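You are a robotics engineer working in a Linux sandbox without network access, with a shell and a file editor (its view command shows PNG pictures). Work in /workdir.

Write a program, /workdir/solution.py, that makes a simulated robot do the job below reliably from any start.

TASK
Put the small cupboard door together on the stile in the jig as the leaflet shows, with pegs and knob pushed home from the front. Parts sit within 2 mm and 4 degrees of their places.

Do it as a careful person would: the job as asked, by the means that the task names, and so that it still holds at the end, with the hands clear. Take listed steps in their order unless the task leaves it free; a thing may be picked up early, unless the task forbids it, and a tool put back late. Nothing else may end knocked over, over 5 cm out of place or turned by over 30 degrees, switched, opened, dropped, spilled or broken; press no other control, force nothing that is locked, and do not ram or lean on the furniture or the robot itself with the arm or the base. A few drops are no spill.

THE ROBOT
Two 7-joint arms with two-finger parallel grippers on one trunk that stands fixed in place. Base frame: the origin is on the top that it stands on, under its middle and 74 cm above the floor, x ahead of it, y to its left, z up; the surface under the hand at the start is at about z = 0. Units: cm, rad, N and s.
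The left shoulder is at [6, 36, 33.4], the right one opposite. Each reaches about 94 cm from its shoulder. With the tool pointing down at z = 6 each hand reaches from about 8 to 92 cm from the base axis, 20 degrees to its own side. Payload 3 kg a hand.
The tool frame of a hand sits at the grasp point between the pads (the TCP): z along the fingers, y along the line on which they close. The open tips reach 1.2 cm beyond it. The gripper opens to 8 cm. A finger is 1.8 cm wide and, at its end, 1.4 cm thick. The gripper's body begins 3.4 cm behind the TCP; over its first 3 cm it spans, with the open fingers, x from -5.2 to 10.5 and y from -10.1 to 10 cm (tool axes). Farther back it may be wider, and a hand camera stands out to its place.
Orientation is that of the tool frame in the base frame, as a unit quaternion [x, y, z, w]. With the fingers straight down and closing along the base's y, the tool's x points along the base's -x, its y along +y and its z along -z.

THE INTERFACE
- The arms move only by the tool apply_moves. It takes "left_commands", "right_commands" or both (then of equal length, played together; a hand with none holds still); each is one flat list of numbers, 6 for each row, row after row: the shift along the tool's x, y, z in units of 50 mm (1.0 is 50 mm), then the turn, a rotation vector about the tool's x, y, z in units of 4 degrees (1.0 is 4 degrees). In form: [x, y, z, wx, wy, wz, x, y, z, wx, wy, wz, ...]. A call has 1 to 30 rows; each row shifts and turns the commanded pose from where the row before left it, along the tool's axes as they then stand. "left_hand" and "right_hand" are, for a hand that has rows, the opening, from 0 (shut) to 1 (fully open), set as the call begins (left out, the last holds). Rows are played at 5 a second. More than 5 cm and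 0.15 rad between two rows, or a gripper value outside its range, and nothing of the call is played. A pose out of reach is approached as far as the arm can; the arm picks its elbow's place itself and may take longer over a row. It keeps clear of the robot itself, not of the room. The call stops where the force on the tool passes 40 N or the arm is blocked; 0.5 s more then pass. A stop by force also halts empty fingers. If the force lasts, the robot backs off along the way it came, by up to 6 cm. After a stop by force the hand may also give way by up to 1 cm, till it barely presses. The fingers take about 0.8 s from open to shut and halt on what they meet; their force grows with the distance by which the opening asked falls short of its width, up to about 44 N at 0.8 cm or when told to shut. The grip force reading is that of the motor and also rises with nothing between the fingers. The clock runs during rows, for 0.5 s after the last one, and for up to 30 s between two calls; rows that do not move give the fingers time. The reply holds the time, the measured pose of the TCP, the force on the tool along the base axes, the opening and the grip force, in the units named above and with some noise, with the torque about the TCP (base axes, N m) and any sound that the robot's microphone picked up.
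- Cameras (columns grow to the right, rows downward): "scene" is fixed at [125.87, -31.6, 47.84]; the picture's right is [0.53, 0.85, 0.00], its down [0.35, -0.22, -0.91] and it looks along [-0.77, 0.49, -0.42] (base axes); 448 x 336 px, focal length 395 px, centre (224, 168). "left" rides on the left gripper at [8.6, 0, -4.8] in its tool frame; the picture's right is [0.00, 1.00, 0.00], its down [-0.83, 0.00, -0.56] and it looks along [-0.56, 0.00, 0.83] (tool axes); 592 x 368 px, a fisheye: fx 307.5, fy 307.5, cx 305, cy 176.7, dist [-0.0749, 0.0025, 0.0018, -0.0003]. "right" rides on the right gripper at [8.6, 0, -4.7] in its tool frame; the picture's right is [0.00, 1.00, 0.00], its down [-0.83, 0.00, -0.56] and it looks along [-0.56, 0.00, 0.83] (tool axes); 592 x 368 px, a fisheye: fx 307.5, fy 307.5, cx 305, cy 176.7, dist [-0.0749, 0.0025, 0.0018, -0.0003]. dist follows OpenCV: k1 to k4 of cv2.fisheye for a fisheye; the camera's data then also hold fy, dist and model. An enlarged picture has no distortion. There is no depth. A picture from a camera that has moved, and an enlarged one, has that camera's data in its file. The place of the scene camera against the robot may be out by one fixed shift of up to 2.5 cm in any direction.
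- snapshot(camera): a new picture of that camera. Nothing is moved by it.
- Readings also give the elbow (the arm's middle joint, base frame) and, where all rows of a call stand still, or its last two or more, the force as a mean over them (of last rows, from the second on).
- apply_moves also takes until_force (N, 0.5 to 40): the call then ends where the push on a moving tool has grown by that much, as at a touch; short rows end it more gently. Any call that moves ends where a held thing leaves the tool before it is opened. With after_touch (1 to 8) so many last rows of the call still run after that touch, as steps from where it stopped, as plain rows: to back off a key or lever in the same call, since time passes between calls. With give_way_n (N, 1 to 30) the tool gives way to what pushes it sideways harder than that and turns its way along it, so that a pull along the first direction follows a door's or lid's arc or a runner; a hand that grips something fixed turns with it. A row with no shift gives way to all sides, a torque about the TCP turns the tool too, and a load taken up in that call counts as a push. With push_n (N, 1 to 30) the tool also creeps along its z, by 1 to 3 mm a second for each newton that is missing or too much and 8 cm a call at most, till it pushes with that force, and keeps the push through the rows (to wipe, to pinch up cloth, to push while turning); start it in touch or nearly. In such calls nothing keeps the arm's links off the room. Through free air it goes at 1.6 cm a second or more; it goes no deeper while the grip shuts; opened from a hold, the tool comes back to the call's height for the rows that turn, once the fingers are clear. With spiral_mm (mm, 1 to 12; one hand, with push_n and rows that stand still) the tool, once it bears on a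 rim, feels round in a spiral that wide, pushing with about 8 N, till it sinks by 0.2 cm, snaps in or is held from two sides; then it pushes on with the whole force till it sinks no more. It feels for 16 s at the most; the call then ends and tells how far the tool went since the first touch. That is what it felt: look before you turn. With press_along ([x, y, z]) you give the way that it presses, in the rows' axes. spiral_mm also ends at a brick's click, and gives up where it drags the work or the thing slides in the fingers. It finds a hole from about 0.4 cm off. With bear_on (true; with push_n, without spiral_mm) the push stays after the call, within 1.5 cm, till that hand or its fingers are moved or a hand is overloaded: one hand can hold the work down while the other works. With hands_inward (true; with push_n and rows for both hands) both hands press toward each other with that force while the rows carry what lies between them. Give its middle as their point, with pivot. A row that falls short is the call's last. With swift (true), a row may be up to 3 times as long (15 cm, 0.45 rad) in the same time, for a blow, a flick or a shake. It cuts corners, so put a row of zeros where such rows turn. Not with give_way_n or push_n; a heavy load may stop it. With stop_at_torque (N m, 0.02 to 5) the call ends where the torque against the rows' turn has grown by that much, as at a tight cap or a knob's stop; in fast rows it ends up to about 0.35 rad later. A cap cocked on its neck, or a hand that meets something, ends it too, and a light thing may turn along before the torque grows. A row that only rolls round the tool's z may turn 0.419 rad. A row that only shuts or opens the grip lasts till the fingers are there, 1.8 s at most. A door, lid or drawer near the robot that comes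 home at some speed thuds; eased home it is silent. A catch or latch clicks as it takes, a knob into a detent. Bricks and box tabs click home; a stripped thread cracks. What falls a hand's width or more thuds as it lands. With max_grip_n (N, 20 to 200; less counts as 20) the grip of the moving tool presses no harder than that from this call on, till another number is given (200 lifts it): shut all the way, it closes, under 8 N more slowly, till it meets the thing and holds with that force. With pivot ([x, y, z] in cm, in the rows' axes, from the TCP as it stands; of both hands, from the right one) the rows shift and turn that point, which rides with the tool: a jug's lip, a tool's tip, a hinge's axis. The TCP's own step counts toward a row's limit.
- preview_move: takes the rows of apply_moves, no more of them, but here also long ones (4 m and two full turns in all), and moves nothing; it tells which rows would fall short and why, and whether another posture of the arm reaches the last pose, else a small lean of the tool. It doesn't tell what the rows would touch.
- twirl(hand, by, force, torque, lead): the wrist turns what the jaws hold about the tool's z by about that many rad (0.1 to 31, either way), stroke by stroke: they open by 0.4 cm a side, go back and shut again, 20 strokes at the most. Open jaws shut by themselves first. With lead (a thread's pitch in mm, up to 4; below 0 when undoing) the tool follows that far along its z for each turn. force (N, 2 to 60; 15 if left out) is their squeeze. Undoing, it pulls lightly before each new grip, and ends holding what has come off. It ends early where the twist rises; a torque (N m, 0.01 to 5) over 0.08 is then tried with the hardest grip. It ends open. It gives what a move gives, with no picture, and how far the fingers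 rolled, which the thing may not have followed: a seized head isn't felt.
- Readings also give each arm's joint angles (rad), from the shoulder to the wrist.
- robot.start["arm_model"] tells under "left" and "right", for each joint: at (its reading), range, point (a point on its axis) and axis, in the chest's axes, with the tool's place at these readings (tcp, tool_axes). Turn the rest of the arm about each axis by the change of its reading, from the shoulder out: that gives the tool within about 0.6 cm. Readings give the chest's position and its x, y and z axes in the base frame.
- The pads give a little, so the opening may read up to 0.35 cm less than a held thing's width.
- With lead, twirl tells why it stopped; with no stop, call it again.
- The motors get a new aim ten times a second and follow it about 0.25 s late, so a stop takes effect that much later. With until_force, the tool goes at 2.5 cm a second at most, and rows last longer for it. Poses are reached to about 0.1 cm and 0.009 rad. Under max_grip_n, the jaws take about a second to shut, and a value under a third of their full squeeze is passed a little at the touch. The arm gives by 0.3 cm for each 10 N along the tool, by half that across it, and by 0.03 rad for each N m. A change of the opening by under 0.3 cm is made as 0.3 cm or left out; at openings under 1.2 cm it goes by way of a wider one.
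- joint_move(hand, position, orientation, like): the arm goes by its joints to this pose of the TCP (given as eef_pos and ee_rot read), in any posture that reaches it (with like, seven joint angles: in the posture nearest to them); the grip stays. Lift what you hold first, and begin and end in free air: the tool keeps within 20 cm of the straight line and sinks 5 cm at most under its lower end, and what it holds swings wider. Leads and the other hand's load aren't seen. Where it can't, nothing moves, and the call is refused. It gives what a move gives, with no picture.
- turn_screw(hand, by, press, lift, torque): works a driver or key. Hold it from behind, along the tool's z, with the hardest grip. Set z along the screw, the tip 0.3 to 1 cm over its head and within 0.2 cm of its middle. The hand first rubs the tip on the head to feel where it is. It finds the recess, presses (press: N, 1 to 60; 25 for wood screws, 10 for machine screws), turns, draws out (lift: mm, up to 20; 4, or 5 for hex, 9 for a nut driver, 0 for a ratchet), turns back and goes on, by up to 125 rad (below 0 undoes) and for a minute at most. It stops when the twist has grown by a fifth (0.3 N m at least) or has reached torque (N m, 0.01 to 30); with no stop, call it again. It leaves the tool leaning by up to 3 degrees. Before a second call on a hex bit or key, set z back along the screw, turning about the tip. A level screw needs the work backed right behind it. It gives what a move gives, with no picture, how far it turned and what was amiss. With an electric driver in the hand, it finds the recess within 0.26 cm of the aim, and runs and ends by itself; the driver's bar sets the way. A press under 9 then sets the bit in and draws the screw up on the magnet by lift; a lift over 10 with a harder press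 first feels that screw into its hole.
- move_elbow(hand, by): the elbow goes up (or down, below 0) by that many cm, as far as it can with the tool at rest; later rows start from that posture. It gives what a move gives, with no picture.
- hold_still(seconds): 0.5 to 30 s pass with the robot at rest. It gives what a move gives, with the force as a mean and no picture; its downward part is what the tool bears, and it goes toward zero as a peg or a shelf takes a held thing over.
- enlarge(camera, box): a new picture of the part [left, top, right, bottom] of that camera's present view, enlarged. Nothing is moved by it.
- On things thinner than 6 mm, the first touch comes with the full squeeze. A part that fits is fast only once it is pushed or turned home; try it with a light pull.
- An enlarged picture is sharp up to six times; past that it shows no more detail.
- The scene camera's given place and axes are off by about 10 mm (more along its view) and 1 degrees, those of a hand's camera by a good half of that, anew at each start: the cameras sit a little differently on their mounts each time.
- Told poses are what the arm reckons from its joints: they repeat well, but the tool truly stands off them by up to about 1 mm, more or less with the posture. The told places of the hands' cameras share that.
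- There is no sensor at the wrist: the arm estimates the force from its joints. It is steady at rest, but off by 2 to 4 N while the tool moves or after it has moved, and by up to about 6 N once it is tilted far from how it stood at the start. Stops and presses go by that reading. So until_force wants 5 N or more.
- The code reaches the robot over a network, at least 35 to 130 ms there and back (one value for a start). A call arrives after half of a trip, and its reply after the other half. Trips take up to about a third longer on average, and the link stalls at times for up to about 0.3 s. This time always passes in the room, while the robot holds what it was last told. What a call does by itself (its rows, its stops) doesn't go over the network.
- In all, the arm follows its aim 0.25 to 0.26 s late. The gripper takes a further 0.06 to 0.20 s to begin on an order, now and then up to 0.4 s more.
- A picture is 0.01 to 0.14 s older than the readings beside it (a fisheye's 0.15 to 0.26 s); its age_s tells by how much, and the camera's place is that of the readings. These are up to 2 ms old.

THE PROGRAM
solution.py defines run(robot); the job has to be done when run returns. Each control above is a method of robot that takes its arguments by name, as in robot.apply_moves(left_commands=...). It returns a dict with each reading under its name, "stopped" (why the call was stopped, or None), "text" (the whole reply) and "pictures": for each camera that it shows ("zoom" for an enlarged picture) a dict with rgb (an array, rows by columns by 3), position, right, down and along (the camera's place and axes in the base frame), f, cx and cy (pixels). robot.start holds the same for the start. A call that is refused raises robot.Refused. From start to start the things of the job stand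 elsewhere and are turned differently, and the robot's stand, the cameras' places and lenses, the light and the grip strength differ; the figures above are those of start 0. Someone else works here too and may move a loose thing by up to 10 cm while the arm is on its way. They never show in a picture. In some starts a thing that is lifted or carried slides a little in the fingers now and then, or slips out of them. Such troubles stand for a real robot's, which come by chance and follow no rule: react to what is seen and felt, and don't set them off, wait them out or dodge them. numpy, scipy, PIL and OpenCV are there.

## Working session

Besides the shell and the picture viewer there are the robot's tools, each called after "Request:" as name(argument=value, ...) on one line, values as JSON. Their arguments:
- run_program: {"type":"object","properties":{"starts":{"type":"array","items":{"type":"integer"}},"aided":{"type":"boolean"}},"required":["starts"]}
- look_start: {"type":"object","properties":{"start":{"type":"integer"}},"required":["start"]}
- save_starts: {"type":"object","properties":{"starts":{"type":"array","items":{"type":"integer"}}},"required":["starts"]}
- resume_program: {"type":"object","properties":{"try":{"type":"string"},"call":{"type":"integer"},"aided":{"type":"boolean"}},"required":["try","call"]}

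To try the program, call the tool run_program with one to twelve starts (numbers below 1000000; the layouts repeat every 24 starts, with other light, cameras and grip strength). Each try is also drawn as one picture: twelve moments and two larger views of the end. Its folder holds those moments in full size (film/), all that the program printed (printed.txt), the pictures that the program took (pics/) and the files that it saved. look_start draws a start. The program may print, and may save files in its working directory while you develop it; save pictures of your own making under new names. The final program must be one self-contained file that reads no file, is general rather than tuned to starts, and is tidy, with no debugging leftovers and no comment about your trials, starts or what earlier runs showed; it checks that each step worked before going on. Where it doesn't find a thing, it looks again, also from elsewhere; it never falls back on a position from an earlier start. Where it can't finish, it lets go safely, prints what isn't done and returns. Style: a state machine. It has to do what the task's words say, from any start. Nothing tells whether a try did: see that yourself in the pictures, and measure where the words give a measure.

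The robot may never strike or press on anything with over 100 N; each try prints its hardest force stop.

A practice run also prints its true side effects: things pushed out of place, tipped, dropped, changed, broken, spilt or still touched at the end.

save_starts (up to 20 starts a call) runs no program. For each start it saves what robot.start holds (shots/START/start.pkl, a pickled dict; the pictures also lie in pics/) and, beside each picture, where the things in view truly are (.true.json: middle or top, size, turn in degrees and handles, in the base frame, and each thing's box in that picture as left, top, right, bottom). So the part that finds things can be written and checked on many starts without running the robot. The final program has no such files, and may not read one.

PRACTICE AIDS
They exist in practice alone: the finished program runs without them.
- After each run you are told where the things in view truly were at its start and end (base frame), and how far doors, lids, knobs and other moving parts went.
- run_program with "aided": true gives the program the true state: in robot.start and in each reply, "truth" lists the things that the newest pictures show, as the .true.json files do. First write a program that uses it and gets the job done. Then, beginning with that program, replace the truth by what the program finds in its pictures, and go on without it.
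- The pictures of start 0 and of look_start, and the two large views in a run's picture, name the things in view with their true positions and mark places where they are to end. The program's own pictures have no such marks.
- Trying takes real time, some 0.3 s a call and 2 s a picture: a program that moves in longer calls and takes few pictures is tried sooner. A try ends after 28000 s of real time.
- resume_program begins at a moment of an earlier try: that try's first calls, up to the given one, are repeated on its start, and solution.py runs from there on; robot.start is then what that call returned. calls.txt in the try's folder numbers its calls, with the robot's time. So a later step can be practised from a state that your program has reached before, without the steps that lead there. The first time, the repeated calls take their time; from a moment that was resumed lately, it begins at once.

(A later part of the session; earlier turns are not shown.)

```bash
cd /workdir && cat src/g_grips.py
```

```text
# ----------------------------------------------------------------------------
# Ways to hold each kind of part, and the choice among them
# ----------------------------------------------------------------------------
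TIP = 1.2      # how far the fingertips reach beyond the tool's origin
SURE, FAIR, ROUGH = range(3)


class Grips:
    """Tool poses in a part's frame that close on one width, each with a cost.

    Only sure grips serve to put a part in. Fair ones, being shallow or skewed, serve to lay it elsewhere
    or to hand it over, and rough ones to get a fallen pin out into the open.
    """

    def __init__(self, shape, width, rows, grade=SURE):
        held = np.array([row[0] @ flip for row in rows for flip in (np.eye(4), turn(Z, math.pi))])
        costs = np.repeat([row[1] for row in rows], 2)
        keep = HAND.gaps(held, shape.boxes) > 0.25
        self.width, self.grade, self.tools, self.costs = width, grade, held[keep], costs[keep]


def pinch(closing, angle, at):
    """The tool at a point, closing along one axis and turned about it from pointing down."""
    return shift(*at) @ turn(closing, angle) @ frame(-Z, closing, (0, 0, 0))


def rail_grips():
    wide, flat, skewed, tenon = [], [], [], []
    for angle in np.arange(0, 360, 15) * DEG:
        side = np.sign(round(math.sin(angle), 3))
        for z, back in itertools.product((-3.8, -2, 0, 2, 3.8), (0, 0.45, 0.7) if side else (0,)):
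            cost = 0.5 * back + 0.03 * z * z
            wide.append((pinch(X, angle, (0, -side * back, z)), cost))
            flat.append((pinch(Y, angle, (side * 1.4 * back, 0, z)), cost))
    for side, roll in itertools.product((-1, 1), np.array([-24, -16, -11, -6, 0, 6, 11, 16, 24]) * DEG):
        for rows, closing, up, top, half, spots, bites in (
                (skewed, X, Y, 1.0, 1.6, (-3.8, -2, 0, 2, 3.8), (0.5, 0.75, 1.1)),
                (skewed, Y, X, 1.6, 1.0, (-3.8, -2, 0, 2, 3.8), (0.6, 1.1)),
                (tenon, X, Y, 0.4, 1.0, (-6.0, 6.0), (0.5, 0.75))):
            for z, bite in itertools.product(spots, bites):
                height = top - bite + TIP * math.cos(roll) - half * math.sin(abs(roll))
                taken = turn(Z, roll) @ frame(-side * up, closing, (0, 0, 0))
                rows.append((moved(taken, side * height * up + z * Z), 0.03 * z * z + 4 * abs(roll) + 2 / bite, 2 * half))
    return [Grips(RAIL, 3.2, wide), Grips(RAIL, 2.0, flat)] + [
        Grips(RAIL, width, [row[:2] for row in skewed + tenon if row[2] == width], FAIR) for width in (2.0, 3.2)]


def overhand(closing, up, spots, tilts, beyond):
    """Grips on either face across up, whose foremost corner reaches so far beyond the part's middle."""
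    rows = []
    for side, spot, tilt in grid((-1, 1), spots, np.array(tilts) * DEG):
        height = TIP * math.cos(tilt) + 0.9 * abs(math.sin(tilt)) - beyond
        taken = turn(closing, tilt) @ frame(-side * up, closing, (0, 0, 0))
        rows.append((moved(taken, side * height * up + spot * np.cross(closing, up)), 2 + abs(tilt) + 0.2 * abs(spot)))
    return rows


def panel_grips():
    def rows(turns, heights):
        return [(turn(Y, a * DEG) @ pinch(Y, angle, (x, 0, z)), abs(angle) + 0.4 * abs(x) + z - heights[0])
                for a, x, z, angle in grid(turns, (-1, 0, 1), heights, np.arange(-30, 31, 10) * DEG)]

    return [Grips(PANEL, 1.3, rows((0, 180), (3, 3.6))), Grips(PANEL, 1.3, rows((90, 270), (2, 2.6)), FAIR),
            Grips(PANEL, 7.9, overhand(X, Y, (-3.5, -2, 2, 3.5), (-30, -15, 0, 15, 30), 0.4), FAIR)]


def stile_grips():
    spots, tilts = (-12, -9, -6, 6, 9, 12), range(-60, 61, 20)
    return [Grips(KNOB_STILE, 2.0, [(pinch(Y, math.pi + a, (x, 0, -0.4)), abs(a) + 0.2 * abs(x))
                                    for x, a in grid((-3, 0, 3), np.arange(-30, 31, 15) * DEG)]),
            Grips(KNOB_STILE, 2.0, overhand(Y, Z, spots, tilts, 0.6), FAIR),
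            Grips(KNOB_STILE, 3.2, overhand(Z, Y, spots, tilts, 0.65), FAIR)]


def edgewise(tilt):
    """The tool leaning toward +y, with the fingers' foremost edge along x through the origin."""
    return pinch(X, tilt, (0, -0.9 * math.cos(tilt) - TIP * math.sin(tilt), TIP * math.cos(tilt) - 0.9 * math.sin(tilt)))


def pin_grips(shape, width, middle, slope):
    """In a sure grip the fingers' foremost edge stays behind the shoulder, a little beyond the axis.

    The slope is that of the pin's axis where it lies on a flat top.
    """
    behind = [(turn(Y, roll) @ shift(0, middle, -max(0.15, 0.45 - 1.4 * tilt)) @ edgewise(tilt), 0.0)
              for roll, tilt in grid(range(0, 360, 15), (0, 10, 20, 30, 35, 40, 50, 60)) * DEG]
    head = shape.edges[:, 0, 1].min()
    across = [(pinch(X, 0, (0, head + 0.7 + y, TIP - 0.22)), 1 + abs(y)) for y in (-0.75, 0, 0.7)]
    endwise = [(shift(y=SHANK) @ turn(X, droop) @ pinch(Y, 0, (x, (head - SHANK) / 2, TIP - 0.33 + 0.8 * droop)), 2 + abs(x))
               for x, droop in grid((-0.5, 0, 0.5), (0, 0.23))]

    def skewed(closing, up, at, skews, beyond):
        rows = overhand(closing, up, (-0.5, 0, 0.5), (-50, -30, 0, 30, 50), beyond)
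        return [(at @ turn(up, skew * DEG) @ tool, cost + (up is Z) * abs(skew) / 20)
                for skew in skews for tool, cost in rows[len(rows) // 2:]]

    lying = skewed(X, Z, shift(y=head + 0.7) @ turn(X, slope), range(-45, 46, 15), 0.45)
    standing = skewed(X, Y, shift(y=head + 0.7), range(0, 180, 15), 0.45)
    lengthwise = skewed(Y, Z, shift(y=(head + SHANK) / 2) @ turn(X, slope), range(-30, 31, 15), 0.45)
    return [Grips(shape, width, behind), Grips(shape, width, across, FAIR), Grips(shape, SHANK - head, endwise, FAIR),
            Grips(shape, width, lying + standing, ROUGH), Grips(shape, SHANK - head, lengthwise, ROUGH)]


class Part(Body):
    """A loose part of the door."""

    KINDS = {"stile": (KNOB_STILE, stile_grips()), "panel": (PANEL, panel_grips()), "rail": (RAIL, rail_grips()),
             "knob": (KNOB, pin_grips(KNOB, 2.2, -0.5, 0.23)), "peg": (PEG, pin_grips(PEG, 1.3, 0.0, 0.0))}

    def __init__(self, kind, place, base=None):
        shape, self.grips = self.KINDS[kind]
        super().__init__(kind, shape, place, base)
        self.slot, self.rest = None, place     # its slot in the door, and where on the board it was last at rest
        self.grooves = np.zeros(2)            # evidence of a groove on a rail's -x and +x side
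        self.moves = 0                        # how often it has been laid elsewhere
        self.failures = []                    # the arms and tool poses with which it could not be taken where it lies

    @property
    def is_pin(self):
        return self.kind in ("peg", "knob")

    @property
    def bottom(self):
        """The height of its lowest corner."""
        boxes = self.boxes
        return (boxes.poses[:, 2, 3] - (np.abs(boxes.poses[:, 2, :3]) * boxes.halves).sum(axis=1)).min()

    def mistrust(self, arm, tools):
        """A cost for grips that are like those that failed; after two such failures they are ruled out."""
        failed = [tool for used, tool in self.failures if used is arm]
        alike = sum(norm(tools[:, :3, :3] - tool[:3, :3], axis=(1, 2)) < 0.3 for tool in failed)
        return np.where(alike < 2, 0.4 * len(failed) + 1.5 * alike, np.inf)


BACK = 7.0     # how far behind a grip the hand starts and ends
LIFT = 6.0     # how far a part is lifted
Hold = collections.namedtuple("Hold", "cost width gap tool sure")
Plan = collections.namedtuple("Plan", "cost arm hold target q_pick q_place")


def room_along(shell, tools, obstacles, *paths):
    """The least clearance of the shell at the poses and on straight paths from them."""
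    room = shell.gaps(tools, obstacles)
    for path, share in itertools.product(paths, (0.2, 0.5, 1.0)):
        live = room > -0.4
        poses = tools[live].copy()
        poses[:, :3, 3] += share * np.broadcast_to(path, (len(tools), 3))[live]
        room[live] = np.minimum(room[live], shell.gaps(poses, obstacles))
    return room


def postures_along(rig, arm, tools, paths, obstacles):
    """For each tool pose, the posture at the end of its first path and how awkward it is (inf if out of reach)."""
    q, cost = rig.reachable(arm, tools, Boxes(), obstacles, 0.0, 6)
    cost += 0.05 * norm(q - arm.q, axis=1)
    for path in paths[::-1]:
        goals = tools.copy()
        goals[:, :3, 3] += path
        outer, ok = arm.chain.solve(goals, q, 12)
        ok &= (arm.chain.room(outer) > 0.12) & (outer[:, 3] > 0.55)
        cost[~(ok & (rig.clearance(arm, outer, Boxes(), obstacles) > 0))] = np.inf
    return outer, cost


def straddling(width):
    """Tool poses, against the grip, by which the fingers get round a part that is nearly as wide as they open.

    One finger comes down beside the part and nudges it along, while the other swings down behind it.
    """
    tip = shift(0, -4, TIP)
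    steps = ((-0.5, -0.2), (0.2, -0.2), (0.7, 0)) if width > 7.5 else ((0, 0),)
    return [shift(y=along) @ tip @ turn(X, lean) @ inv(tip) for along, lean in steps]


def holds_for(rig, part, worst):
    """The ways, down to the worst grade, to take the part where it lies; none if another part lies on it."""
    holds, obstacles = [], rig.all_but(part)
    others = boxes_of([b for b in rig.bodies if isinstance(b, Part) and b is not part])
    if room_along(part.shape.boxes, moved(part.pose, 0.5 * Z)[None], others, LIFT * Z)[0] < -0.3:
        return holds
    for grips in part.grips:
        left = np.full(len(grips.costs), grips.grade <= worst)
        for spare, extra in ((2.2, 0), (1.4, 0.3), (0.8, 0.8)):
            gap = min(8.0, grips.width + spare)
            picks = part.pose @ grips.tools[left]
            shell = sum(((HAND.grown(0.25) + fingers(gap)).at(m) for m in straddling(grips.width)[::2]), Boxes())
            room = room_along(shell, picks, obstacles, -BACK * picks[:, :3, 2], LIFT * Z)
            room[fingers(grips.width + spare).gaps(grips.tools[left], part.shape.boxes) < 0.15] = 0
            for k, free in zip(np.nonzero(left)[0], room):
                if free > 0.12:
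                    cost = grips.costs[k] + extra + 1.5 * max(0.4 - free, 0)
                    holds.append(Hold(cost, grips.width, gap, grips.tools[k], grips.grade == SURE))
                    left[k] = False
    return holds


def choose(rig, part, targets, arrival, liking=None, worst=SURE):
    """The best plan that takes the part to one of the target poses, the last stretch being arrival; or None.

    liking gives a further cost from the tool poses and the targets.
    """
    obstacles, held = rig.all_but(part), part.base in rig.arms
    holds = [part.base.hold._replace(tool=inv(part.place))] if held else holds_for(rig, part, worst)
    if not holds or not len(targets):
        return None
    h, t = grid(range(len(holds)), range(len(targets))).astype(int).T
    targets = np.asarray(targets)
    picks = (part.pose @ np.array([hold.tool for hold in holds]))[h]
    places = targets[t] @ np.array([hold.tool for hold in holds])[h]
    widths, costs = np.array([(hold.width, hold.cost) for hold in holds])[h].T
    costs += liking(places, targets[t]) if liking else 0
    for width in set(widths):
        live = (widths == width) & (places[:, 2, 2] < 0.3) & np.isfinite(costs)
        room = room_along(HAND.grown(0.25) + fingers(width + 0.9), places[live], obstacles,
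                          -BACK * places[live, :3, 2], -arrival)
        costs[live] += np.where(room > 0.05, 1.5 * np.maximum(0.4 - room, 0), np.inf)
    order = [k for k in np.argsort(costs) if np.isfinite(costs[k]) and places[k, 2, 2] < 0.3]
    best = None
    for first in range(0, min(len(order), 600), 50):
        batch = order[first:first + 50]
        if best and costs[batch[0]] + 0.8 > best.cost:
            break
        for arm in [part.base] if held else rig.arms:
            q_pick, one = np.tile(arm.q, (len(batch), 1)), 0
            if not held:
                q_pick, one = postures_along(rig, arm, picks[batch], [-BACK * picks[batch, :3, 2], LIFT * Z], obstacles)
                one += part.mistrust(arm, inv(part.pose) @ picks[batch])
            q_place, two = postures_along(rig, arm, places[batch], [-arrival, -BACK * places[batch, :3, 2]], obstacles)
            total = costs[batch] + one + two + 0.1 * norm(q_pick - q_place, axis=1)
            k = total.argmin()
            if total[k] < (best.cost if best else np.inf):
                best = Plan(total[k], arm, holds[h[batch[k]]], targets[t[batch[k]]], q_pick[k], q_place[k])
    return best


MEETING = (52, 0, 40)


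def relay_room(part, given):
    """For each of the part's sure grips, how far it keeps from a hand that holds the part at the given pose."""
    grips, hand = part.grips[0], HAND + fingers(8.0) + fingers(4.0)
    hand = sum((hand.at(given @ shift(z=-share * BACK)) for share in (0, 0.5, 1)), Boxes())
    return room_along(HAND + fingers(grips.width + 2.2), grips.tools, hand, -BACK * grips.tools[:, :3, 2])


def choose_lift(rig, part):
    """A plan, with no target, to lift the part anyhow so that the other hand can take it over; or None."""
    def liking(tools, targets):
        room = np.array([relay_room(part, given).max() for given in inv(targets) @ tools])
        return np.where(room > 0.8, -0.5 * np.minimum(room, 3), np.inf)

    plan = choose(rig, part, [moved(part.pose, LIFT * Z)], -Z, liking, FAIR)
    return plan and plan._replace(target=None)


def choose_relay(rig, giver):
    """A plan for the other hand to take the held part over in the air, with a sure grip; or None.

    Its target is where the part is held out, and q_place the posture that holds it there.
    """
    part, taker = giver.load, rig.other(giver)
    grips, given, obstacles = part.grips[0], inv(part.place), rig.all_but(part)
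    room = relay_room(part, given)
    costs, plans = grips.costs - 0.7 * np.minimum(room, 3.5), []
    poses = shift(*MEETING) @ twist(np.pad(Rotation.random(1500, 2).as_rotvec(), ((0, 0), (3, 0))))
    for k in [k for k in np.argsort(costs) if room[k] > 0.8][:6]:
        gives, takes = poses @ given, poses @ grips.tools[k]
        ease = np.minimum(*(tools[:, :3, 2] @ unit([0.4, -np.sign(arm.chain.points[0, 1]), -0.6])
                            for arm, tools in ((giver, gives), (taker, takes))))
        best = np.argsort(-ease)[:40]
        q_give, one = postures_along(rig, giver, gives[best], [-BACK * gives[best, :3, 2]], obstacles)
        q_give, _ = giver.chain.solve(gives[best], q_give)
        q_take, two = postures_along(rig, taker, takes[best], [-BACK * takes[best, :3, 2]], obstacles)
        for n in np.argsort(one + two)[:8]:
            if (np.isfinite(one[n] + two[n]) and rig.clearance(giver, q_give[n], rig.shell(giver), obstacles)[0] > 2
                    and rig.clearance(taker, q_take[n], HAND, giver.limbs(q_give[n]))[0] > 2):
                hold = Hold(0, grips.width, grips.width + 2.2, grips.tools[k], True)
                plans.append(Plan(costs[k] + one[n] + two[n], taker, hold, poses[best[n]], q_take[n], q_give[n]))
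    return min(plans, key=lambda plan: plan.cost, default=None)


def free_spots(rig, board, rail):
    """Poses of a rail lying flat on the board with room for a leaning hand, the roomiest and nearest first."""
    obstacles = rig.all_but(rail)
    obstacles = obstacles.only(obstacles.poses[:, 2, 3] + obstacles.halves[:, 2] > DECK + 0.5)
    places = grid(np.arange(-33, 22, 1.5), np.arange(-14, 15, 2), np.arange(0, 180, 15) * DEG)
    spots = board.pose @ on_table(places) @ shift(z=DECK + 1) @ turn(X, 90 * DEG)
    spots = spots[(RAIL.boxes.gaps(spots, obstacles) > 1.2) & (norm(spots[:, :3, 3] - rail.middle, axis=1) > 3)]
    ends = np.stack([carry(inv(board.pose), (spots @ shift(z=z))[:, :3, 3]) for z in (-3, 3)])
    spots = spots[(np.abs(ends[..., :2]) < [34, 15.5]).all(axis=(0, 2))]
    room = np.zeros(len(spots))
    for grip in (pinch(X, -60 * DEG, (0, 0.7, 0)), pinch(X, -120 * DEG, (0, 0.7, 0)) @ turn(Z, math.pi)):
        room += np.clip((HAND + fingers(5.4)).gaps(spots @ grip, obstacles), -0.2, 1.0)
    order = np.argsort(0.02 * norm(spots[:, :3, 3] - rail.middle, axis=1) - room)
    chosen = []
    for spot in spots[order[room[order] > 0.3]]:
        if len(chosen) < 8 and all(norm(spot[:3, 3] - c[:3, 3]) > 5 or abs(spot[:3, 2] @ c[:3, 2]) < 0.8 for c in chosen):
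            chosen.append(spot)
    return chosen


def open_spots(board, pin):
    """Poses over the bare board, before the jig, from which a pin that is let go comes to lie on its side."""
    head = shift(y=-0.7 - pin.shape.edges[:, 0, 1].min())
    spots = [board.pose @ shift(x, -9, DECK + 1.6) @ turn(Z, heading) @ turn(X, pitch) @ turn(Y, roll) @ head
             for x in (-5, 5) for heading, pitch, roll in grid(range(0, 360, 90), (0, 30), range(0, 360, 45)) * DEG]
    return [spot for spot in spots if norm(spot[:3, 3] - pin.middle) > 3]


Slide = collections.namedtuple("Slide", "cost arm tool way path q")
STATIONS = np.arange(1, 23) * 1.5     # lengths along the path of a pushed part
STAND_OFF = 0.6                       # how far behind the part the fingers come down


def pushed_paths(reach, size):
    """Paths, a bend and then a line, on which a part keeps flat against a narrow pusher: (paths, stations, 4, 4).

    The push goes along y, on a face that lies so far behind the middle; size is the distance of the part's corners.
    """
    lead = 0.65 * size ** 2 / reach
    sharpness, total, far = grid((1, 0.3), np.arange(-45, 46, 7.5) * DEG, STATIONS).T
    bend = sharpness * min(2.1 / size ** 2, 0.45 / lead)
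    angle = np.minimum(bend * far, np.abs(total))
    line = far - angle / bend
    aside, ahead = (1 - np.cos(angle)) / bend + line * np.sin(angle), np.sin(angle) / bend + line * np.cos(angle)
    steps = on_table(np.column_stack([-np.sign(total) * aside, ahead, np.sign(total) * angle]))
    return (shift(y=lead) @ steps @ shift(y=-lead)).reshape(-1, len(STATIONS), 4, 4)


def pushers(edge):
    """Tool poses, with costs, in which the shut fingers reach a little below an edge and push it along y."""
    for heading, tilt, lean in grid(range(0, 360, 90), (0, 8, 16), (0, -12, 12)) * DEG:
        tool = turn(X, -tilt) @ turn(Y, lean) @ turn(Z, heading) @ frame(-Z, Y, (0, 0, 0))
        tips = carry(tool, grid(both(0.9), both(1.4), [TIP]))
        yield moved(tool, edge - (tips[:, 0].mean(), tips[:, 1].max(), tips[:, 2].min() + 0.45)), 2 * (tilt + abs(lean))


def choose_slide(rig, board, part):
    """A plan to push a lying part from behind, with the shut fingers, to where it can be taken; or None.

    Tool, way and path are given in the frame of the part as it lies.
    """
    obstacles, start, boxes, shell = rig.all_but(part), levelled(part.pose), part.shape.boxes, HAND + fingers(0)
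    halves = np.abs(part.shape.edges[:12, 0]).max(axis=0)
    level, length = np.abs(start[2, :3]).argmax(), halves.argmax()
    if abs(part.pose[2, level]) < 0.98 or level == length or part.bottom > DECK + 0.6:
        return None
    half, up, lengthwise = halves[level], np.sign(start[2, level]) * np.eye(3)[level], np.eye(3)[length]
    across = np.cross(up, lengthwise)
    walls = obstacles.only(obstacles.poses[:, 2, 3] + obstacles.halves[:, 2] > start[2, 3] - half + 0.5)
    hand = HAND + fingers(2 * halves @ np.abs(across) + 2.2)
    grips = [frame(-up, side * across, (1.45 - half) * up + spot * halves[length] * lengthwise)
             for side in (-1, 1) for spot in (-0.5, 0, 0.5)]

    def borne(poses):
        spots = [(poses @ shift(*s * lengthwise))[:, :3, 3] for s in (-2.5, 2.5)]
        ground = [35, 17] if start[2, 3] - half > DECK / 2 else [50, 34]
        return np.minimum(ground - np.abs(carry(inv(board.pose), spots)[..., :2]), 1.5).min(axis=(0, 2))

    free, firm, offers = boxes.gaps(start[None], walls)[0], borne(start[None])[0], []
    for way in (lengthwise, -lengthwise, across, -across):
        behind, reach = frame(up, way, (0, 0, 0)), halves @ np.abs(way)
        paths = behind @ pushed_paths(reach, norm(halves * (1 - np.abs(up)))) @ inv(behind)
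        poses, far = start @ paths.reshape(-1, 4, 4), np.tile(STATIONS, len(paths))
        gaps = np.minimum.accumulate(boxes.gaps(poses, walls).reshape(len(paths), -1), axis=1).ravel()
        clear = (gaps > min(0, free - 0.1)) & (borne(poses) > min(1.0, firm - 0.1))
        room = np.sum([np.clip(hand.gaps(poses @ grip, walls), 0, 0.6) for grip in grips], axis=0)
        costs = 0.1 * far + 2 * norm(rotvec(inv(start) @ poses), axis=1) - 4 * np.minimum(gaps - 0.6, 0) - room
        costs[room < 1.1] = np.inf
        for tool, cost in pushers(np.array([0, -reach, half])):
            tool, live = behind @ tool, clear.copy()
            first = start @ moved(tool, -STAND_OFF * way)
            if room_along(shell, first[None], obstacles, -BACK * first[:3, 2])[0] > 0.3:
                live[live] = shell.gaps(poses[live] @ tool, obstacles) > 0.3
                live = np.logical_and.accumulate(live.reshape(len(paths), -1), axis=1)
                totals = np.where(live, costs.reshape(live.shape) + cost, np.inf)
                offers += [(row.min(), tool, way, path[:row.argmin() + 1]) for row, path in zip(totals, paths)]
    plans = []
    for cost, tool, way, path in sorted(offers, key=lambda offer: offer[0])[:60]:
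        if cost + 0.8 >= min((plan.cost for plan in plans), default=np.inf):
            break
        first = start @ moved(tool, -STAND_OFF * way)
        for arm in rig.arms:
            q, awkward = postures_along(rig, arm, first[None], [-BACK * first[:3, 2]], obstacles)
            along, ok = arm.chain.solve(start @ path @ tool, np.repeat(q, len(path), axis=0), 20)
            ok &= (arm.chain.room(along) > 0.12) & (rig.clearance(arm, along, Boxes(), obstacles) > 0)
            if np.isfinite(awkward[0]) and ok.all():
                plans.append(Slide(cost + awkward[0], arm, tool, way, path, q[0]))
    return min(plans, key=lambda plan: plan.cost, default=None)
```

```bash
cd /workdir && cat src/e_robot.py
```

```text
# ----------------------------------------------------------------------------
# The arms: clearance, paths, moves and pictures
# ----------------------------------------------------------------------------
class Trouble(Exception):
    """A step did not work."""


class NoWay(Trouble):
    """An arm cannot get to where it should."""


class Knock(Trouble):
    """An arm met something in what should have been free air."""


class Arm(Body):
    """One arm. As a body it is its tool frame, on which a held part rides."""

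    def __init__(self, name, model, chest):
        super().__init__(name, None, np.eye(4))
        self.name, self.chain = name, Chain(model, chest)
        self.lens = Lens()
        self.q, self.gap, self.squeeze = self.chain.at, 8.0, 0.0
        self.aim = None                       # the pose last commanded, from which rows go on
        self.load, self.hold = None, None     # the part in the hand, and how it was taken
        shoulder, _, upper, elbow, wrist, _, flange = self.chain.points
        bend, back = self.chain.axes[3], -self.chain.tool[:3, 2]
        side = self.chain.axes[5] * np.sign(-shoulder[1])     # each forearm bows inward, round the wrist
        fore = self.chain.axes[4] * np.sign(self.chain.axes[4] @ (wrist - elbow))
        balls = [(1, shoulder + s * (upper - shoulder), 6.3) for s in (0.45, 0.7, 0.95)]
        balls += [(2, elbow + s * bend, 5.8) for s in (-6, 0, 6)]
        balls += [(4, wrist - s * fore + t * side, r) for s, t, r in
                  ((35, 0, 5.8), (29, 0, 5.8), (23, 0, 5.6), (18, 5, 4.6), (12, 8, 4), (6, 9, 4), (0, 8, 5.2))]
        balls += [(5, wrist + s * side, 5.2) for s in (-1, 3)]
        balls += [(5, flange + s * back, 4.8) for s in (7.5, 11, 14.5)]
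        self.ball_links, self.ball_points, self.ball_radii = (np.array(c) for c in zip(*balls))
        self.column = Boxes.span(both(8, shoulder[0]), both(8, shoulder[1]), (0, shoulder[2] + 6))
        self.column += Boxes.span((shoulder[0] - 16, shoulder[0] + 9), both(10, shoulder[1]), (0, 14))

    def balls(self, links):
        m = links[:, self.ball_links]
        return np.einsum("nkab,kb->nka", m[..., :3, :3], self.ball_points) + m[..., :3, 3]

    def limbs(self, q=None, swell=0.9):
        """Boxes round the links."""
        links = self.chain.links(self.q if q is None else q)
        poses = links[0, self.ball_links].copy()
        poses[:, :3, 3] = self.balls(links)[0]
        return Boxes(poses, swell * self.ball_radii[:, None] * np.ones(3))

    @property
    def boxes(self):
        return (HAND + fingers(self.gap)).at(self.pose) + self.limbs()


class Rig:
    """The robot, and the bodies that it has to keep clear of."""

    def __init__(self, robot):
        self.robot, self.rng = robot, np.random.default_rng(1)
        start = robot.start
        chest = pose(np.array(start["chest axes"]).T, start["chest position"])
        self.arms = self.left, self.right = [Arm(n, start["arm_model"][n], chest) for n in ("left", "right")]
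        self.scene_lens = Lens()
        self.cameras = start["pictures"]
        self.room = (Boxes.span((-40, 140), both(120), (-20, 0)) + Boxes.span((-20, 5.5), both(5), (0, 110))
                     + Boxes.span((-40, 6), both(26), (0, 15)) + self.left.column + self.right.column)
        self.bodies, self.unseen = [], Boxes()
        self.read(start)
        for arm in self.arms:
            arm.aim = arm.pose

    def other(self, arm):
        return self.right if arm is self.left else self.left

    def read(self, reply):
        for arm in self.arms:
            if arm.name + "_eef_pos" in reply:
                arm.pose = pose(Rotation.from_quat(reply[arm.name + "_ee_rot"]).as_matrix(),
                                reply[arm.name + "_eef_pos"])
                arm.q = np.array(reply[arm.name + "_joint angles"])
                arm.gap, arm.squeeze = reply[arm.name + "_finger_gap"], reply[arm.name + "_gripper_force"]
                arm.force = np.array(reply[arm.name + "_wrist_force"])  # DBG
        return reply

    # -- clearance -----------------------------------------------------------
    def all_but(self, body):
        """The room and all that stands in it, but for the body and what rides on it."""
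        return self.room + self.unseen + boxes_of([b for b in self.bodies if body not in b.lineage()])

    def obstacles(self, arm):
        return self.all_but(arm) + self.other(arm).boxes.grown(1.0)

    def shell(self, arm, gap=None):
        """The hand with what it holds, in the tool frame."""
        boxes = HAND + fingers(arm.gap if gap is None else gap)
        return boxes + arm.load.shape.boxes.at(arm.load.place) if arm.load else boxes

    def clearances(self, arm, q, shell, obstacles):
        """How far hand and links stay from each obstacle, and lastly from each other, in each posture.

        The links count as 1.5 cm thicker.
        """
        links = arm.chain.links(q)
        tools, balls = links[:, 6] @ arm.chain.tool, arm.balls(links)
        gaps = obstacles.distances(balls[:, 2:].reshape(-1, 3)).reshape(len(obstacles), len(links), -1)
        gaps = np.minimum((gaps - arm.ball_radii[2:]).min(axis=2).T - 1.5, shell.gap_table(tools, obstacles))
        own = np.einsum("nba,nkb->nka", tools[:, :3, :3], balls[:, :11] - tools[:, None, :3, 3])
        own = (shell + HAND).distances(own.reshape(-1, 3)).min(axis=0).reshape(len(links), -1) - arm.ball_radii[:11]
        return np.column_stack([gaps, own.min(axis=1) - 0.5])

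    def clearance(self, arm, q, shell, obstacles):
        return self.clearances(arm, q, shell, obstacles).min(axis=1)

    def postures(self, arm, goals, tries=8):
        """Postures for each goal, (goals, tries, 7), and how awkward each is (inf where it falls short)."""
        goals = np.reshape(goals, (-1, 4, 4))
        chain = arm.chain
        seeds = np.tile(chain.at, (len(goals), tries, 1))
        way = goals[:, :3, 3] - 15 * goals[:, :3, 2] - chain.points[0]
        seeds[..., 0] = chain.axes[0, 2] * np.arctan2(way[:, 1], way[:, 0])[:, None]
        seeds[..., 1:6] = 0.5, 0, 1.8, 0, 1.2
        seeds[..., 6] = np.resize([0.8, -2.4, -0.8], tries)
        seeds[:, 4:, :6] += self.rng.normal(size=seeds[:, 4:, :6].shape) * [0.3, 0.2, 0.4, 0.2, 1.0, 0.4]
        seeds[:, 3] = arm.q
        q, ok = chain.solve(np.repeat(goals, tries, axis=0), seeds, 36, 0.08)
        cost = (4 * np.maximum(0.45 - chain.room(q), 0) + 0.8 * np.abs(q[:, 2]) + 0.2 * np.abs(q[:, 4])
                + 3 * np.maximum(0.85 - q[:, 3], 0) + 2 * np.maximum(0.35 - q[:, 5], 0))
        ok &= (chain.room(q) > 0.12) & (q[:, 3] > 0.6)
        return q.reshape(len(goals), tries, 7), np.where(ok, cost, np.inf).reshape(len(goals), tries)

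    def reachable(self, arm, goals, shell, obstacles, margin, tries=8):
        """For each goal the best posture that is clear, and its awkwardness."""
        q, cost = self.postures(arm, goals, tries)
        ok = np.isfinite(cost)
        if ok.any():
            cost[ok] = np.where(self.clearance(arm, q[ok], shell, obstacles) > margin, cost[ok], np.inf)
        best = (cost + 0.1 * norm(q - arm.q, axis=2)).argmin(axis=1)
        rows = np.arange(len(q))
        return q[rows, best], cost[rows, best]

    # -- moves ---------------------------------------------------------------
    def leg_is_clear(self, arm, a, b, shell, obstacles, margins, most):
        """Tells whether a move is clear, be it straight in the joints or straight in space.

        The room that it needs grows from the margins at its ends up to the most.
        """
        share = np.linspace(0, 1, 4 + int(np.abs(b - a) @ [30, 30, 20, 20, 10, 10, 5]))
        q = a + share[:, None] * (b - a)
        tools = arm.chain.forward(q)
        path = tools[:, :3, 3]
        way = unit(path[-1] - path[0])
        along = np.clip((path - path[0]) @ way, 0, norm(path[-1] - path[0]))
        if (norm(path - path[0] - along[:, None] * way, axis=1).max() > 17
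                or path[:, 2].min() < min(path[0, 2], path[-1, 2]) - 4):
            return False
        away = norm(path - path[[0, -1], None], axis=2)[..., None]
        need = np.maximum(margins[:, None] + 0.1 * away, np.minimum(margins[:, None] + 0.4 * (away - 4), 0))
        need = np.minimum(need.min(axis=0), most)
        straight = tools[0] @ twist(np.outer(share, np.append(np.zeros(3), rotvec(inv(tools[0]) @ tools[-1]))))
        straight[:, :3, 3] = path[0] + np.outer(share, path[-1] - path[0])
        return all((self.clearances(arm, q[part], shell, obstacles) > need[part]).all()
                   and (shell.gap_table(straight[part], obstacles) > need[part, :-1]).all()
                   for part in (slice(2, None, 5), slice(None)))

    def route(self, arm, goal, barred):
        """Postures that lead to the goal posture in clear joint moves."""
        shell, obstacles = self.shell(arm), self.obstacles(arm)
        nodes = np.array([arm.q, goal])
        for count, most in ((0, 2.9), (20, 2.9), (30, 2.0), (40, 1.5), (60, 1.0)):
            if count:
                ends = arm.chain.forward(nodes[:2])
                shares = np.concatenate([[0, 1, 0, 1, 0, 1, 0.5, 0.5], self.rng.uniform(0, 1, count)])
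                seeds = arm.q + shares[:, None] * (goal - arm.q)
                aims = arm.chain.forward(seeds)
                aims[:, :3, 3] = ends[0, :3, 3] + shares[:, None] * (ends[1, :3, 3] - ends[0, :3, 3])
                aims[:2] = ends @ shift(z=-4 - 0.1 * count)
                aims[2:8, 2, 3] += 6, 6, 16, 16, 8, 20
                aims[8:, :3, 3] += self.rng.normal(size=(count, 3)) * [7, 7, 0]
                aims[8:, 2, 3] = self.rng.uniform(22, 48, count)
                extra = arm.chain.solve(aims, seeds, 12)[0]
                extra = extra[(self.clearance(arm, extra, shell, obstacles) > 1.5) & (arm.chain.room(extra) > 0.1)]
                nodes = np.vstack([nodes, extra])
            margins = self.clearances(arm, nodes, shell, obstacles) - 0.25
            margins = np.minimum(margins, np.clip(margins.min(axis=1, keepdims=True), 0.1, most / 2))
            costs = norm(nodes[:, None] - nodes[None], axis=2) + 1.0
            for a, b in barred:
                costs[np.ix_(norm(nodes - a, axis=1) < 0.1, norm(nodes - b, axis=1) < 0.1)] = np.inf
            clear = set()
            for _ in range(60):
                _, before = dijkstra(costs, indices=0, return_predecessors=True)
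                if before[1] < 0:
                    break
                path = [1]
                while path[0]:
                    path.insert(0, before[path[0]])
                for a, b in zip(path, path[1:]):
                    if (a, b) not in clear and not self.leg_is_clear(arm, nodes[a], nodes[b], shell, obstacles,
                                                                     margins[[a, b]], most):
                        costs[a, b] = np.inf
                        break
                    clear.add((a, b))
                else:
                    return nodes[path[1:]]
        raise NoWay(f"no clear way for the {arm.name} arm")

    def travel(self, arm, goal):
        """Go through free air to the goal posture. A short leg that the joints refuse is felt along in a line."""
        barred = []
        for _ in range(10):
            for q in self.route(arm, goal, barred):
                aim = arm.chain.forward(q)[0]
                try:
                    reply = self.read(self.robot.joint_move(
                        hand=arm.name, position=aim[:3, 3].tolist(), like=q.tolist(),
                        orientation=Rotation.from_matrix(aim[:3, :3]).as_quat().tolist()))
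                except self.robot.Refused:
                    if np.dot(apart(arm.pose, aim), (1, 15)) > 18:
                        barred.append((arm.q, q))
                        break
                    reply = self.play(arm, self.rows(arm.aim, aim, 1.0), until_force=12)
                arm.aim = aim
                if reply["stopped"] or apart(arm.pose, aim)[0] > 1:
                    arm.aim = arm.pose
                    raise Knock(f"the {arm.name} arm was stopped on its way: {reply['stopped']}")
            else:
                self.read(self.robot.hold_still(seconds=0.7))
                return
        raise NoWay(f"the {arm.name} arm refuses every way")

    def go(self, arm, goal, margin=0.5):
        q, cost = self.reachable(arm, goal, self.shell(arm), self.obstacles(arm), margin, 24)
        if not np.isfinite(cost[0]):
            raise NoWay(f"out of the {arm.name} arm's reach")
        self.travel(arm, q[0])

    def play(self, arm, rows, **options):
        """Play rows of shifts (cm) and turns (rad); the reply is that of the last call made."""
        rows = np.reshape(rows, (-1, 6))
        for some in np.split(rows, range(30, len(rows), 30)):
            options[arm.name + "_commands"] = (some / ([5.0] * 3 + [4 * DEG] * 3)).ravel().tolist()
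            reply = self.read(self.robot.apply_moves(**options))
            start, arm.aim = arm.aim, functools.reduce(np.matmul, twist(some), arm.aim)
            if "row's line" in (reply["stopped"] or ""):
                way = arm.aim[:3, 3] - start[:3, 3]
                arm.aim = between(start, arm.aim, (arm.middle - start[:3, 3]) @ way / max(way @ way, 1e-6))
            elif reply["stopped"] or "push_n" in options:
                arm.aim = arm.pose
            log("aim?", arm.name, untwist(inv(arm.aim) @ arm.pose)) if apart(arm.aim, arm.pose)[0] > 0.15 and "until_force" not in options else None  # DBG
            if reply["stopped"]:
                break
        return reply

    @staticmethod
    def rows(start, goal, step):
        far, angle = apart(start, goal)
        count = max(1, math.ceil(far / step), math.ceil(angle / min(0.1, 0.08 * step)))
        marks = [between(start, goal, k / count) for k in range(count + 1)]
        return [untwist(inv(a) @ b) for a, b in zip(marks, marks[1:])]

    def glide(self, arm, goal, step=1.5, **options):
        """Move the tool on a straight line, by so many cm a row. Tells whether nothing stopped it."""
        return not self.play(arm, self.rows(arm.aim, goal, step), **options)["stopped"]

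    def wriggle(self, arm, way, far=0.0):
        """Circle by a millimetre round a way while going so far along it; this frees a pin that binds in its hole."""
        angles = np.arange(13 + 6 * math.ceil(abs(far))) * 60 * DEG
        steps = np.column_stack([0.1 * np.cos(angles), 0.1 * np.sin(angles), np.linspace(0, far, len(angles))])
        marks = [moved(arm.aim, frame(way, Z, (0, 0, 0))[:3, :3] @ step) for step in (0 * Z, *steps, far * Z)]
        self.play(arm, [untwist(inv(a) @ b) for a, b in zip(marks, marks[1:])])

    def settle(self, arm, goal, step=1.5):
        """Glide through free air, and see that the tool is there."""
        for _ in range(3):
            if not self.glide(arm, goal, step):
                raise Knock(f"the {arm.name} hand met something")
            far, angle = apart(arm.pose, goal)
            if far < 0.14 and angle < 0.014:
                return
            arm.aim = arm.pose
        if far > 0.4 or angle > 0.04:
            raise Trouble(f"the {arm.name} hand falls short")

    def jaws(self, arm, gap):
        """Set the fingers' opening; a stop halts them, so they are told again."""
        for _ in range(3):
            if not self.play(arm, np.zeros((1, 6)), **{arm.name + "_hand": float(np.clip(gap / 8, 0, 1))})["stopped"]:
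                return

    # -- pictures ------------------------------------------------------------
    def view_of(self, picture, arm):
        own = Boxes() if arm is None else (HAND.only([0]) + fingers(arm.gap)).at(arm.pose)
        others = boxes_of([a for a in self.arms if a is not arm])
        return View(picture, arm.lens if arm else self.scene_lens, own.grown(0.12) + others, self.arms)

    def picture(self, arm, points):
        """An enlarged picture of the points by the arm's camera, or by the scene camera for None."""
        name = arm.name if arm else "scene"
        data = self.cameras[name]
        camera = arm.pose @ CAMERA_MOUNT @ arm.lens.fix if arm else View(data, self.scene_lens).pose
        p = carry(inv(camera), points)
        corners = np.clip(p[:, :2] / np.maximum(p[:, 2:], 0.5), -0.95, 0.95)
        corners = grid(*np.transpose([corners.min(axis=0), corners.max(axis=0)]))
        if arm:
            angle = np.arctan(norm(corners, axis=1))[:, None]
            corners = unit(corners) * angle * (1 + data["dist"][0] * angle ** 2)
        size = np.array(data["rgb"].shape[1::-1])
        pixels = corners * data["f"] + [data["cx"], data["cy"]]
        low, high = np.clip(pixels.min(axis=0), 0, size), np.clip(pixels.max(axis=0), 0, size)
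        half = np.clip((high - low) / 2, size / 12, 190)
        middle = np.clip((low + high) / 2, np.minimum(half, size / 2), np.maximum(size - half, size / 2))
        box = np.concatenate([np.maximum(middle - half, 0), np.minimum(middle + half, size)])
        return self.view_of(self.robot.enlarge(camera=name, box=box.round().astype(int).tolist())["pictures"]["zoom"], arm)

    def viewpoint(self, arm, target, eyes, penalties=None, unlike=()):
        """A clear posture from which the arm's camera, at one of the eyes, looks at the target.

        Cameras that are turned as in the views named by unlike count as worse.
        """
        goals, costs = [], []
        for k, eye in enumerate(eyes):
            aim = frame(target - eye, np.cross(target - eye, [0.6, 0.8, 0.01]), eye)
            for roll in np.arange(10) * math.pi / 5:
                camera = aim @ turn(Z, roll) @ turn(X, -0.08)
                goals.append(camera @ inv(CAMERA_MOUNT))
                costs.append((0 if penalties is None else penalties[k])
                             + sum(max(0, camera[:3, 1] @ v.told[:3, 1]) ** 2 for v in unlike))
        goals, costs = np.array(goals), np.array(costs, float)
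        shell, obstacles = self.shell(arm), self.obstacles(arm)
        keep = (goals[:, 2, 2] < 0.2) & (shell.gaps(goals, obstacles) > 2)
        if not keep.any():
            return None, np.inf
        q, cost = self.reachable(arm, goals[keep], shell, obstacles, 1.5, 5)
        cost += costs[keep] + 0.3 * norm(q - arm.q, axis=1)
        return q[cost.argmin()], cost.min()

    def park(self, arm, wide=False):
        """Draw the arm back, high on its own side; if wide, well out to that side."""
        shoulder = arm.chain.points[0]
        goals = [frame(-Z, Y, shoulder * [1, out, 0] + [ahead, 0, 46]) for ahead, out in ((33, 1.35), (20, 1.85))[wide:]]
        if all(apart(arm.pose, goal)[0] > 3 for goal in goals):
            self.go(arm, goals[0])

    def bring(self, arm, q):
        """Get the other arm out of the way, and go to the posture."""
        other = self.other(arm)
        across = arm.balls(arm.chain.links(q))[0, :, 1] * np.sign(other.chain.points[0, 1])
        self.park(other, wide=bool(across.max() > 22))
        self.travel(arm, q)
```

```bash
cd /workdir && python3 - <<'E'
import cv2,numpy as np
ims=[cv2.imread(f'runs/047_start1049/k/{n}.jpg') for n in ('0295_refit','0313_refit','0351_refit','0381_held')]
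print([i.shape for i in ims])
W=1300
ims=[cv2.resize(i,None,fx=min(1,W/i.shape[1]),fy=min(1,W/i.shape[1])) for i in ims]
ims=[cv2.resize(i,None,fx=min(1,330/i.shape[0]),fy=min(1,330/i.shape[0])) for i in ims]
w=max(i.shape[1] for i in ims)
cv2.imwrite('dev/m.png',np.vstack([np.pad(i,((0,0),(0,w-i.shape[1]),(0,0))) for i in ims]))
E
cat dev/lib.py; cat dev/L.sh; cat dev/k.py | head -30
```

```text
[(592, 1040, 3), (592, 1040, 3), (592, 1040, 3), (592, 1040, 3)]
import pickle,glob,time,sys
exec(''.join(open(f).read() for f in sorted(glob.glob('/workdir/src/*.py'))))
def log(*a): print(*a)
def keep(*a): pass
np.set_printoptions(precision=3,suppress=True,linewidth=150)
def draw(v,bodies,sc=1,extra=()):
    im=cv2.resize(v.rgb[...,::-1].copy(),None,fx=sc,fy=sc,interpolation=cv2.INTER_CUBIC if sc>=1 else cv2.INTER_AREA)
    scr=boxes_of(list(bodies)+list(extra))
    for k,b in enumerate(bodies):
        pts,n=v.outline(b,scr,900)
        if len(pts):
            px,_=v.project(carry(b.pose,pts))
            for p in (px+0.5)*sc: cv2.circle(im,(int(p[0]),int(p[1])),0,[(0,255,0),(0,0,255),(255,0,255),(0,255,255)][k%4],-1)
    return im
def sheet(ims,nc,out='/workdir/dev/m.png'):
    h=max(i.shape[0] for i in ims); w=max(i.shape[1] for i in ims); nr=(len(ims)+nc-1)//nc
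    M=np.zeros((nr*h,nc*w,3),np.uint8)
    for k,i in enumerate(ims):
        r,c=divmod(k,nc); M[r*h:r*h+i.shape[0],c*w:c*w+i.shape[1]]=i
    cv2.imwrite(out,M)
def ortho(v,F,xr,yr,s,grid=1):
    A,Bq=np.meshgrid(np.arange(xr[0],xr[1],1/s)+.5/s,np.arange(yr[0],yr[1],1/s)+.5/s)
    px,ok=v.project(carry(F,np.dstack([A,Bq,0*A])))
    im=cv2.remap(v.rgb[...,::-1].copy(),px.astype('f4'),None,cv2.INTER_CUBIC)
    for g in np.arange(math.ceil(xr[0]/grid)*grid,xr[1],grid):
        x=int((g-xr[0])*s); im[::4,x]=(0,255,0); cv2.putText(im,f'{g:g}',(x,12),0,.4,(0,0,255),1)
    for g in np.arange(math.ceil(yr[0]/grid)*grid,yr[1],grid):
        y=int((g-yr[0])*s); im[y,::4]=(0,255,0); cv2.putText(im,f'{g:g}',(0,y),0,.4,(0,0,255),1)
    return im
def unpack(r):
    if isinstance(r,str): return r
    r['pictures']={c:{**p,'rgb':cv2.imdecode(np.frombuffer(p['rgb'],np.uint8),1)} for c,p in r['pictures'].items()}; return r
def records(d):
    f=open(d+'/rec.pkl','rb')
    while True:
        try: n,kw,r=pickle.load(f)
        except EOFError: return
        yield n,kw,unpack(r)
class End(BaseException): pass
class Replay:
    class Refused(Exception): pass
    def __init__(s,d,upto=10**9):
        s.it=records(d); s.start=next(s.it)[2]; s.n=0; s.upto=upto; s.truth=s.start.get('truth'); s.time=0
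    def __getattr__(s,name):
        def call(**kw):
            s.n+=1
            try: n,k,r=next(s.it)
            except StopIteration: raise End('end')
            if n!=name or s.n>s.upto: raise End(f'call {s.n}: recorded {n}, asked {name}')
            if isinstance(r,str): raise s.Refused(r)
            s.time=r.get('time',s.time)
            if r.get('truth'): s.truth=r['truth']
            return r
        return call
def true_things(start):
    import json
    T={}
    for c in ['scene','right','left']:
        for t in json.load(open(f'/workdir/shots/{start%24}/pics/000_{c}.true.json'))['things']: T[t['name'],tuple(t['centre'])]=t
    return list(T.values())
def true_board(start):
    b=[t for t in true_things(start) if t['name']=='door board'][0]; return shift(*b['centre'][:2],0)@turn(Z,135*DEG)
def load_views(d):
    it=records(d); st=next(it)[2]
    class R: start=st
    rig=Rig(R); arms={"left": rig.left, "right": rig.right, "scene": None}
    v0=[rig.view_of(p, arms[n]) for n,p in st['pictures'].items()]; vs=[]; truth={}
    for n,kw,r in it:
        if isinstance(r,str): continue
        rig.read(r)
        for t in r.get('truth') or []: truth[t['name'],tuple(t['centre'])]=t
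        if n=='enlarge': vs.append(rig.view_of(r['pictures']['zoom'],arms[kw['camera']])); vs[-1].cam=kw['camera']
    return rig,v0,vs,list(truth.values())
def calibrated(d):
    s=int(d.split('start')[1]); rig,v0,vs,truth=load_views(d)
    B,sc=find_board(v0,rig.rng); B,sc=find_board(vs,rig.rng,B)
    board=Body('board',BOARD,B); hinge=Body('hinge',HINGE_STILE,HINGE_AT,board)
    stile=Body('stile',KNOB_STILE,shift(0,-11,3)@turn(X,math.pi),board)
    panels=[Body('panel',PANEL,shift(x,y,6.45),board) for x,y in PANEL_RACKS]
    L=[rig.left.lens,rig.right.lens,rig.scene_lens]
    sl={board:[3,3,.05,.001,.001,.1],hinge:None,stile:None,panels[0]:None,panels[1]:None}
    fit(vs,sl,rough=(3,2,1.2,.7),reach=(.5,.3,.2,.1),lenses=L,count=200)
    return rig,vs,list(sl),true_things(s)
def cached(d):
    s=int(d.split('start')[1]); rig,v0,vs,truth=load_views(d); B,L=pickle.load(open('/workdir/dev/cache.pkl','rb'))[d]
    rig.left.lens.fix,rig.right.lens.fix,rig.scene_lens.fix=L
    board=Body('board',BOARD,B); hinge=Body('hinge',HINGE_STILE,HINGE_AT,board)
    stile=Body('stile',KNOB_STILE,shift(0,-11,3)@turn(X,math.pi),board)
    panels=[Body('panel',PANEL,shift(x,y,6.45),board) for x,y in PANEL_RACKS]
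    pins=[Body('peg',PEG,shift(x,y,CRADLE_TOP),board) for x,y in PEG_CRADLES]+[Body('knob',KNOB,shift(*KNOB_CRADLE,CRADLE_TOP),board)]
    return rig,vs,[board,hinge,stile]+panels+pins,true_things(s)
SURVEYS=sorted(glob.glob('/workdir/runs/009*')+glob.glob('/workdir/runs/010*'))
def load_ck(path):
    G=globals(); N={k:v for k,v in G.items() if not k.startswith('_') and isinstance(v,(type,list,Shape))}
    for k,(sh,g) in Part.KINDS.items(): N['grips '+k]=g
    N.update(robot=None,views=[])
    class U(pickle.Unpickler):
        def persistent_load(s,k): return N[k]
    return U(open(path,'rb')).load()[1]
#!/bin/sh
awk -v a=$2 -v b=$3 '{n=substr($1,2)+0; if(n>=a&&n<=b)print}' runs/$1/log.txt | cut -c1-${4:-170}
import sys,glob,cv2,numpy as np
# k.py scale ncol files...
sc=float(sys.argv[1]); nc=int(sys.argv[2]); ims=[cv2.imread(f) for f in sys.argv[3:]]
ims=[cv2.resize(i,None,fx=sc,fy=sc,interpolation=cv2.INTER_AREA) for i in ims]
h=max(i.shape[0] for i in ims); w=max(i.shape[1] for i in ims); nr=(len(ims)+nc-1)//nc
M=np.zeros((nr*h,nc*w,3),np.uint8)
for k,i in enumerate(ims):
    r,c=divmod(k,nc); M[r*h:r*h+i.shape[0],c*w:c*w+i.shape[1]]=i; cv2.putText(M,sys.argv[3+k].split('/')[-1][:-4],(c*w+2,r*h+12),0,.45,(0,0,255),1)
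cv2.imwrite('/workdir/dev/m.png',M)
```

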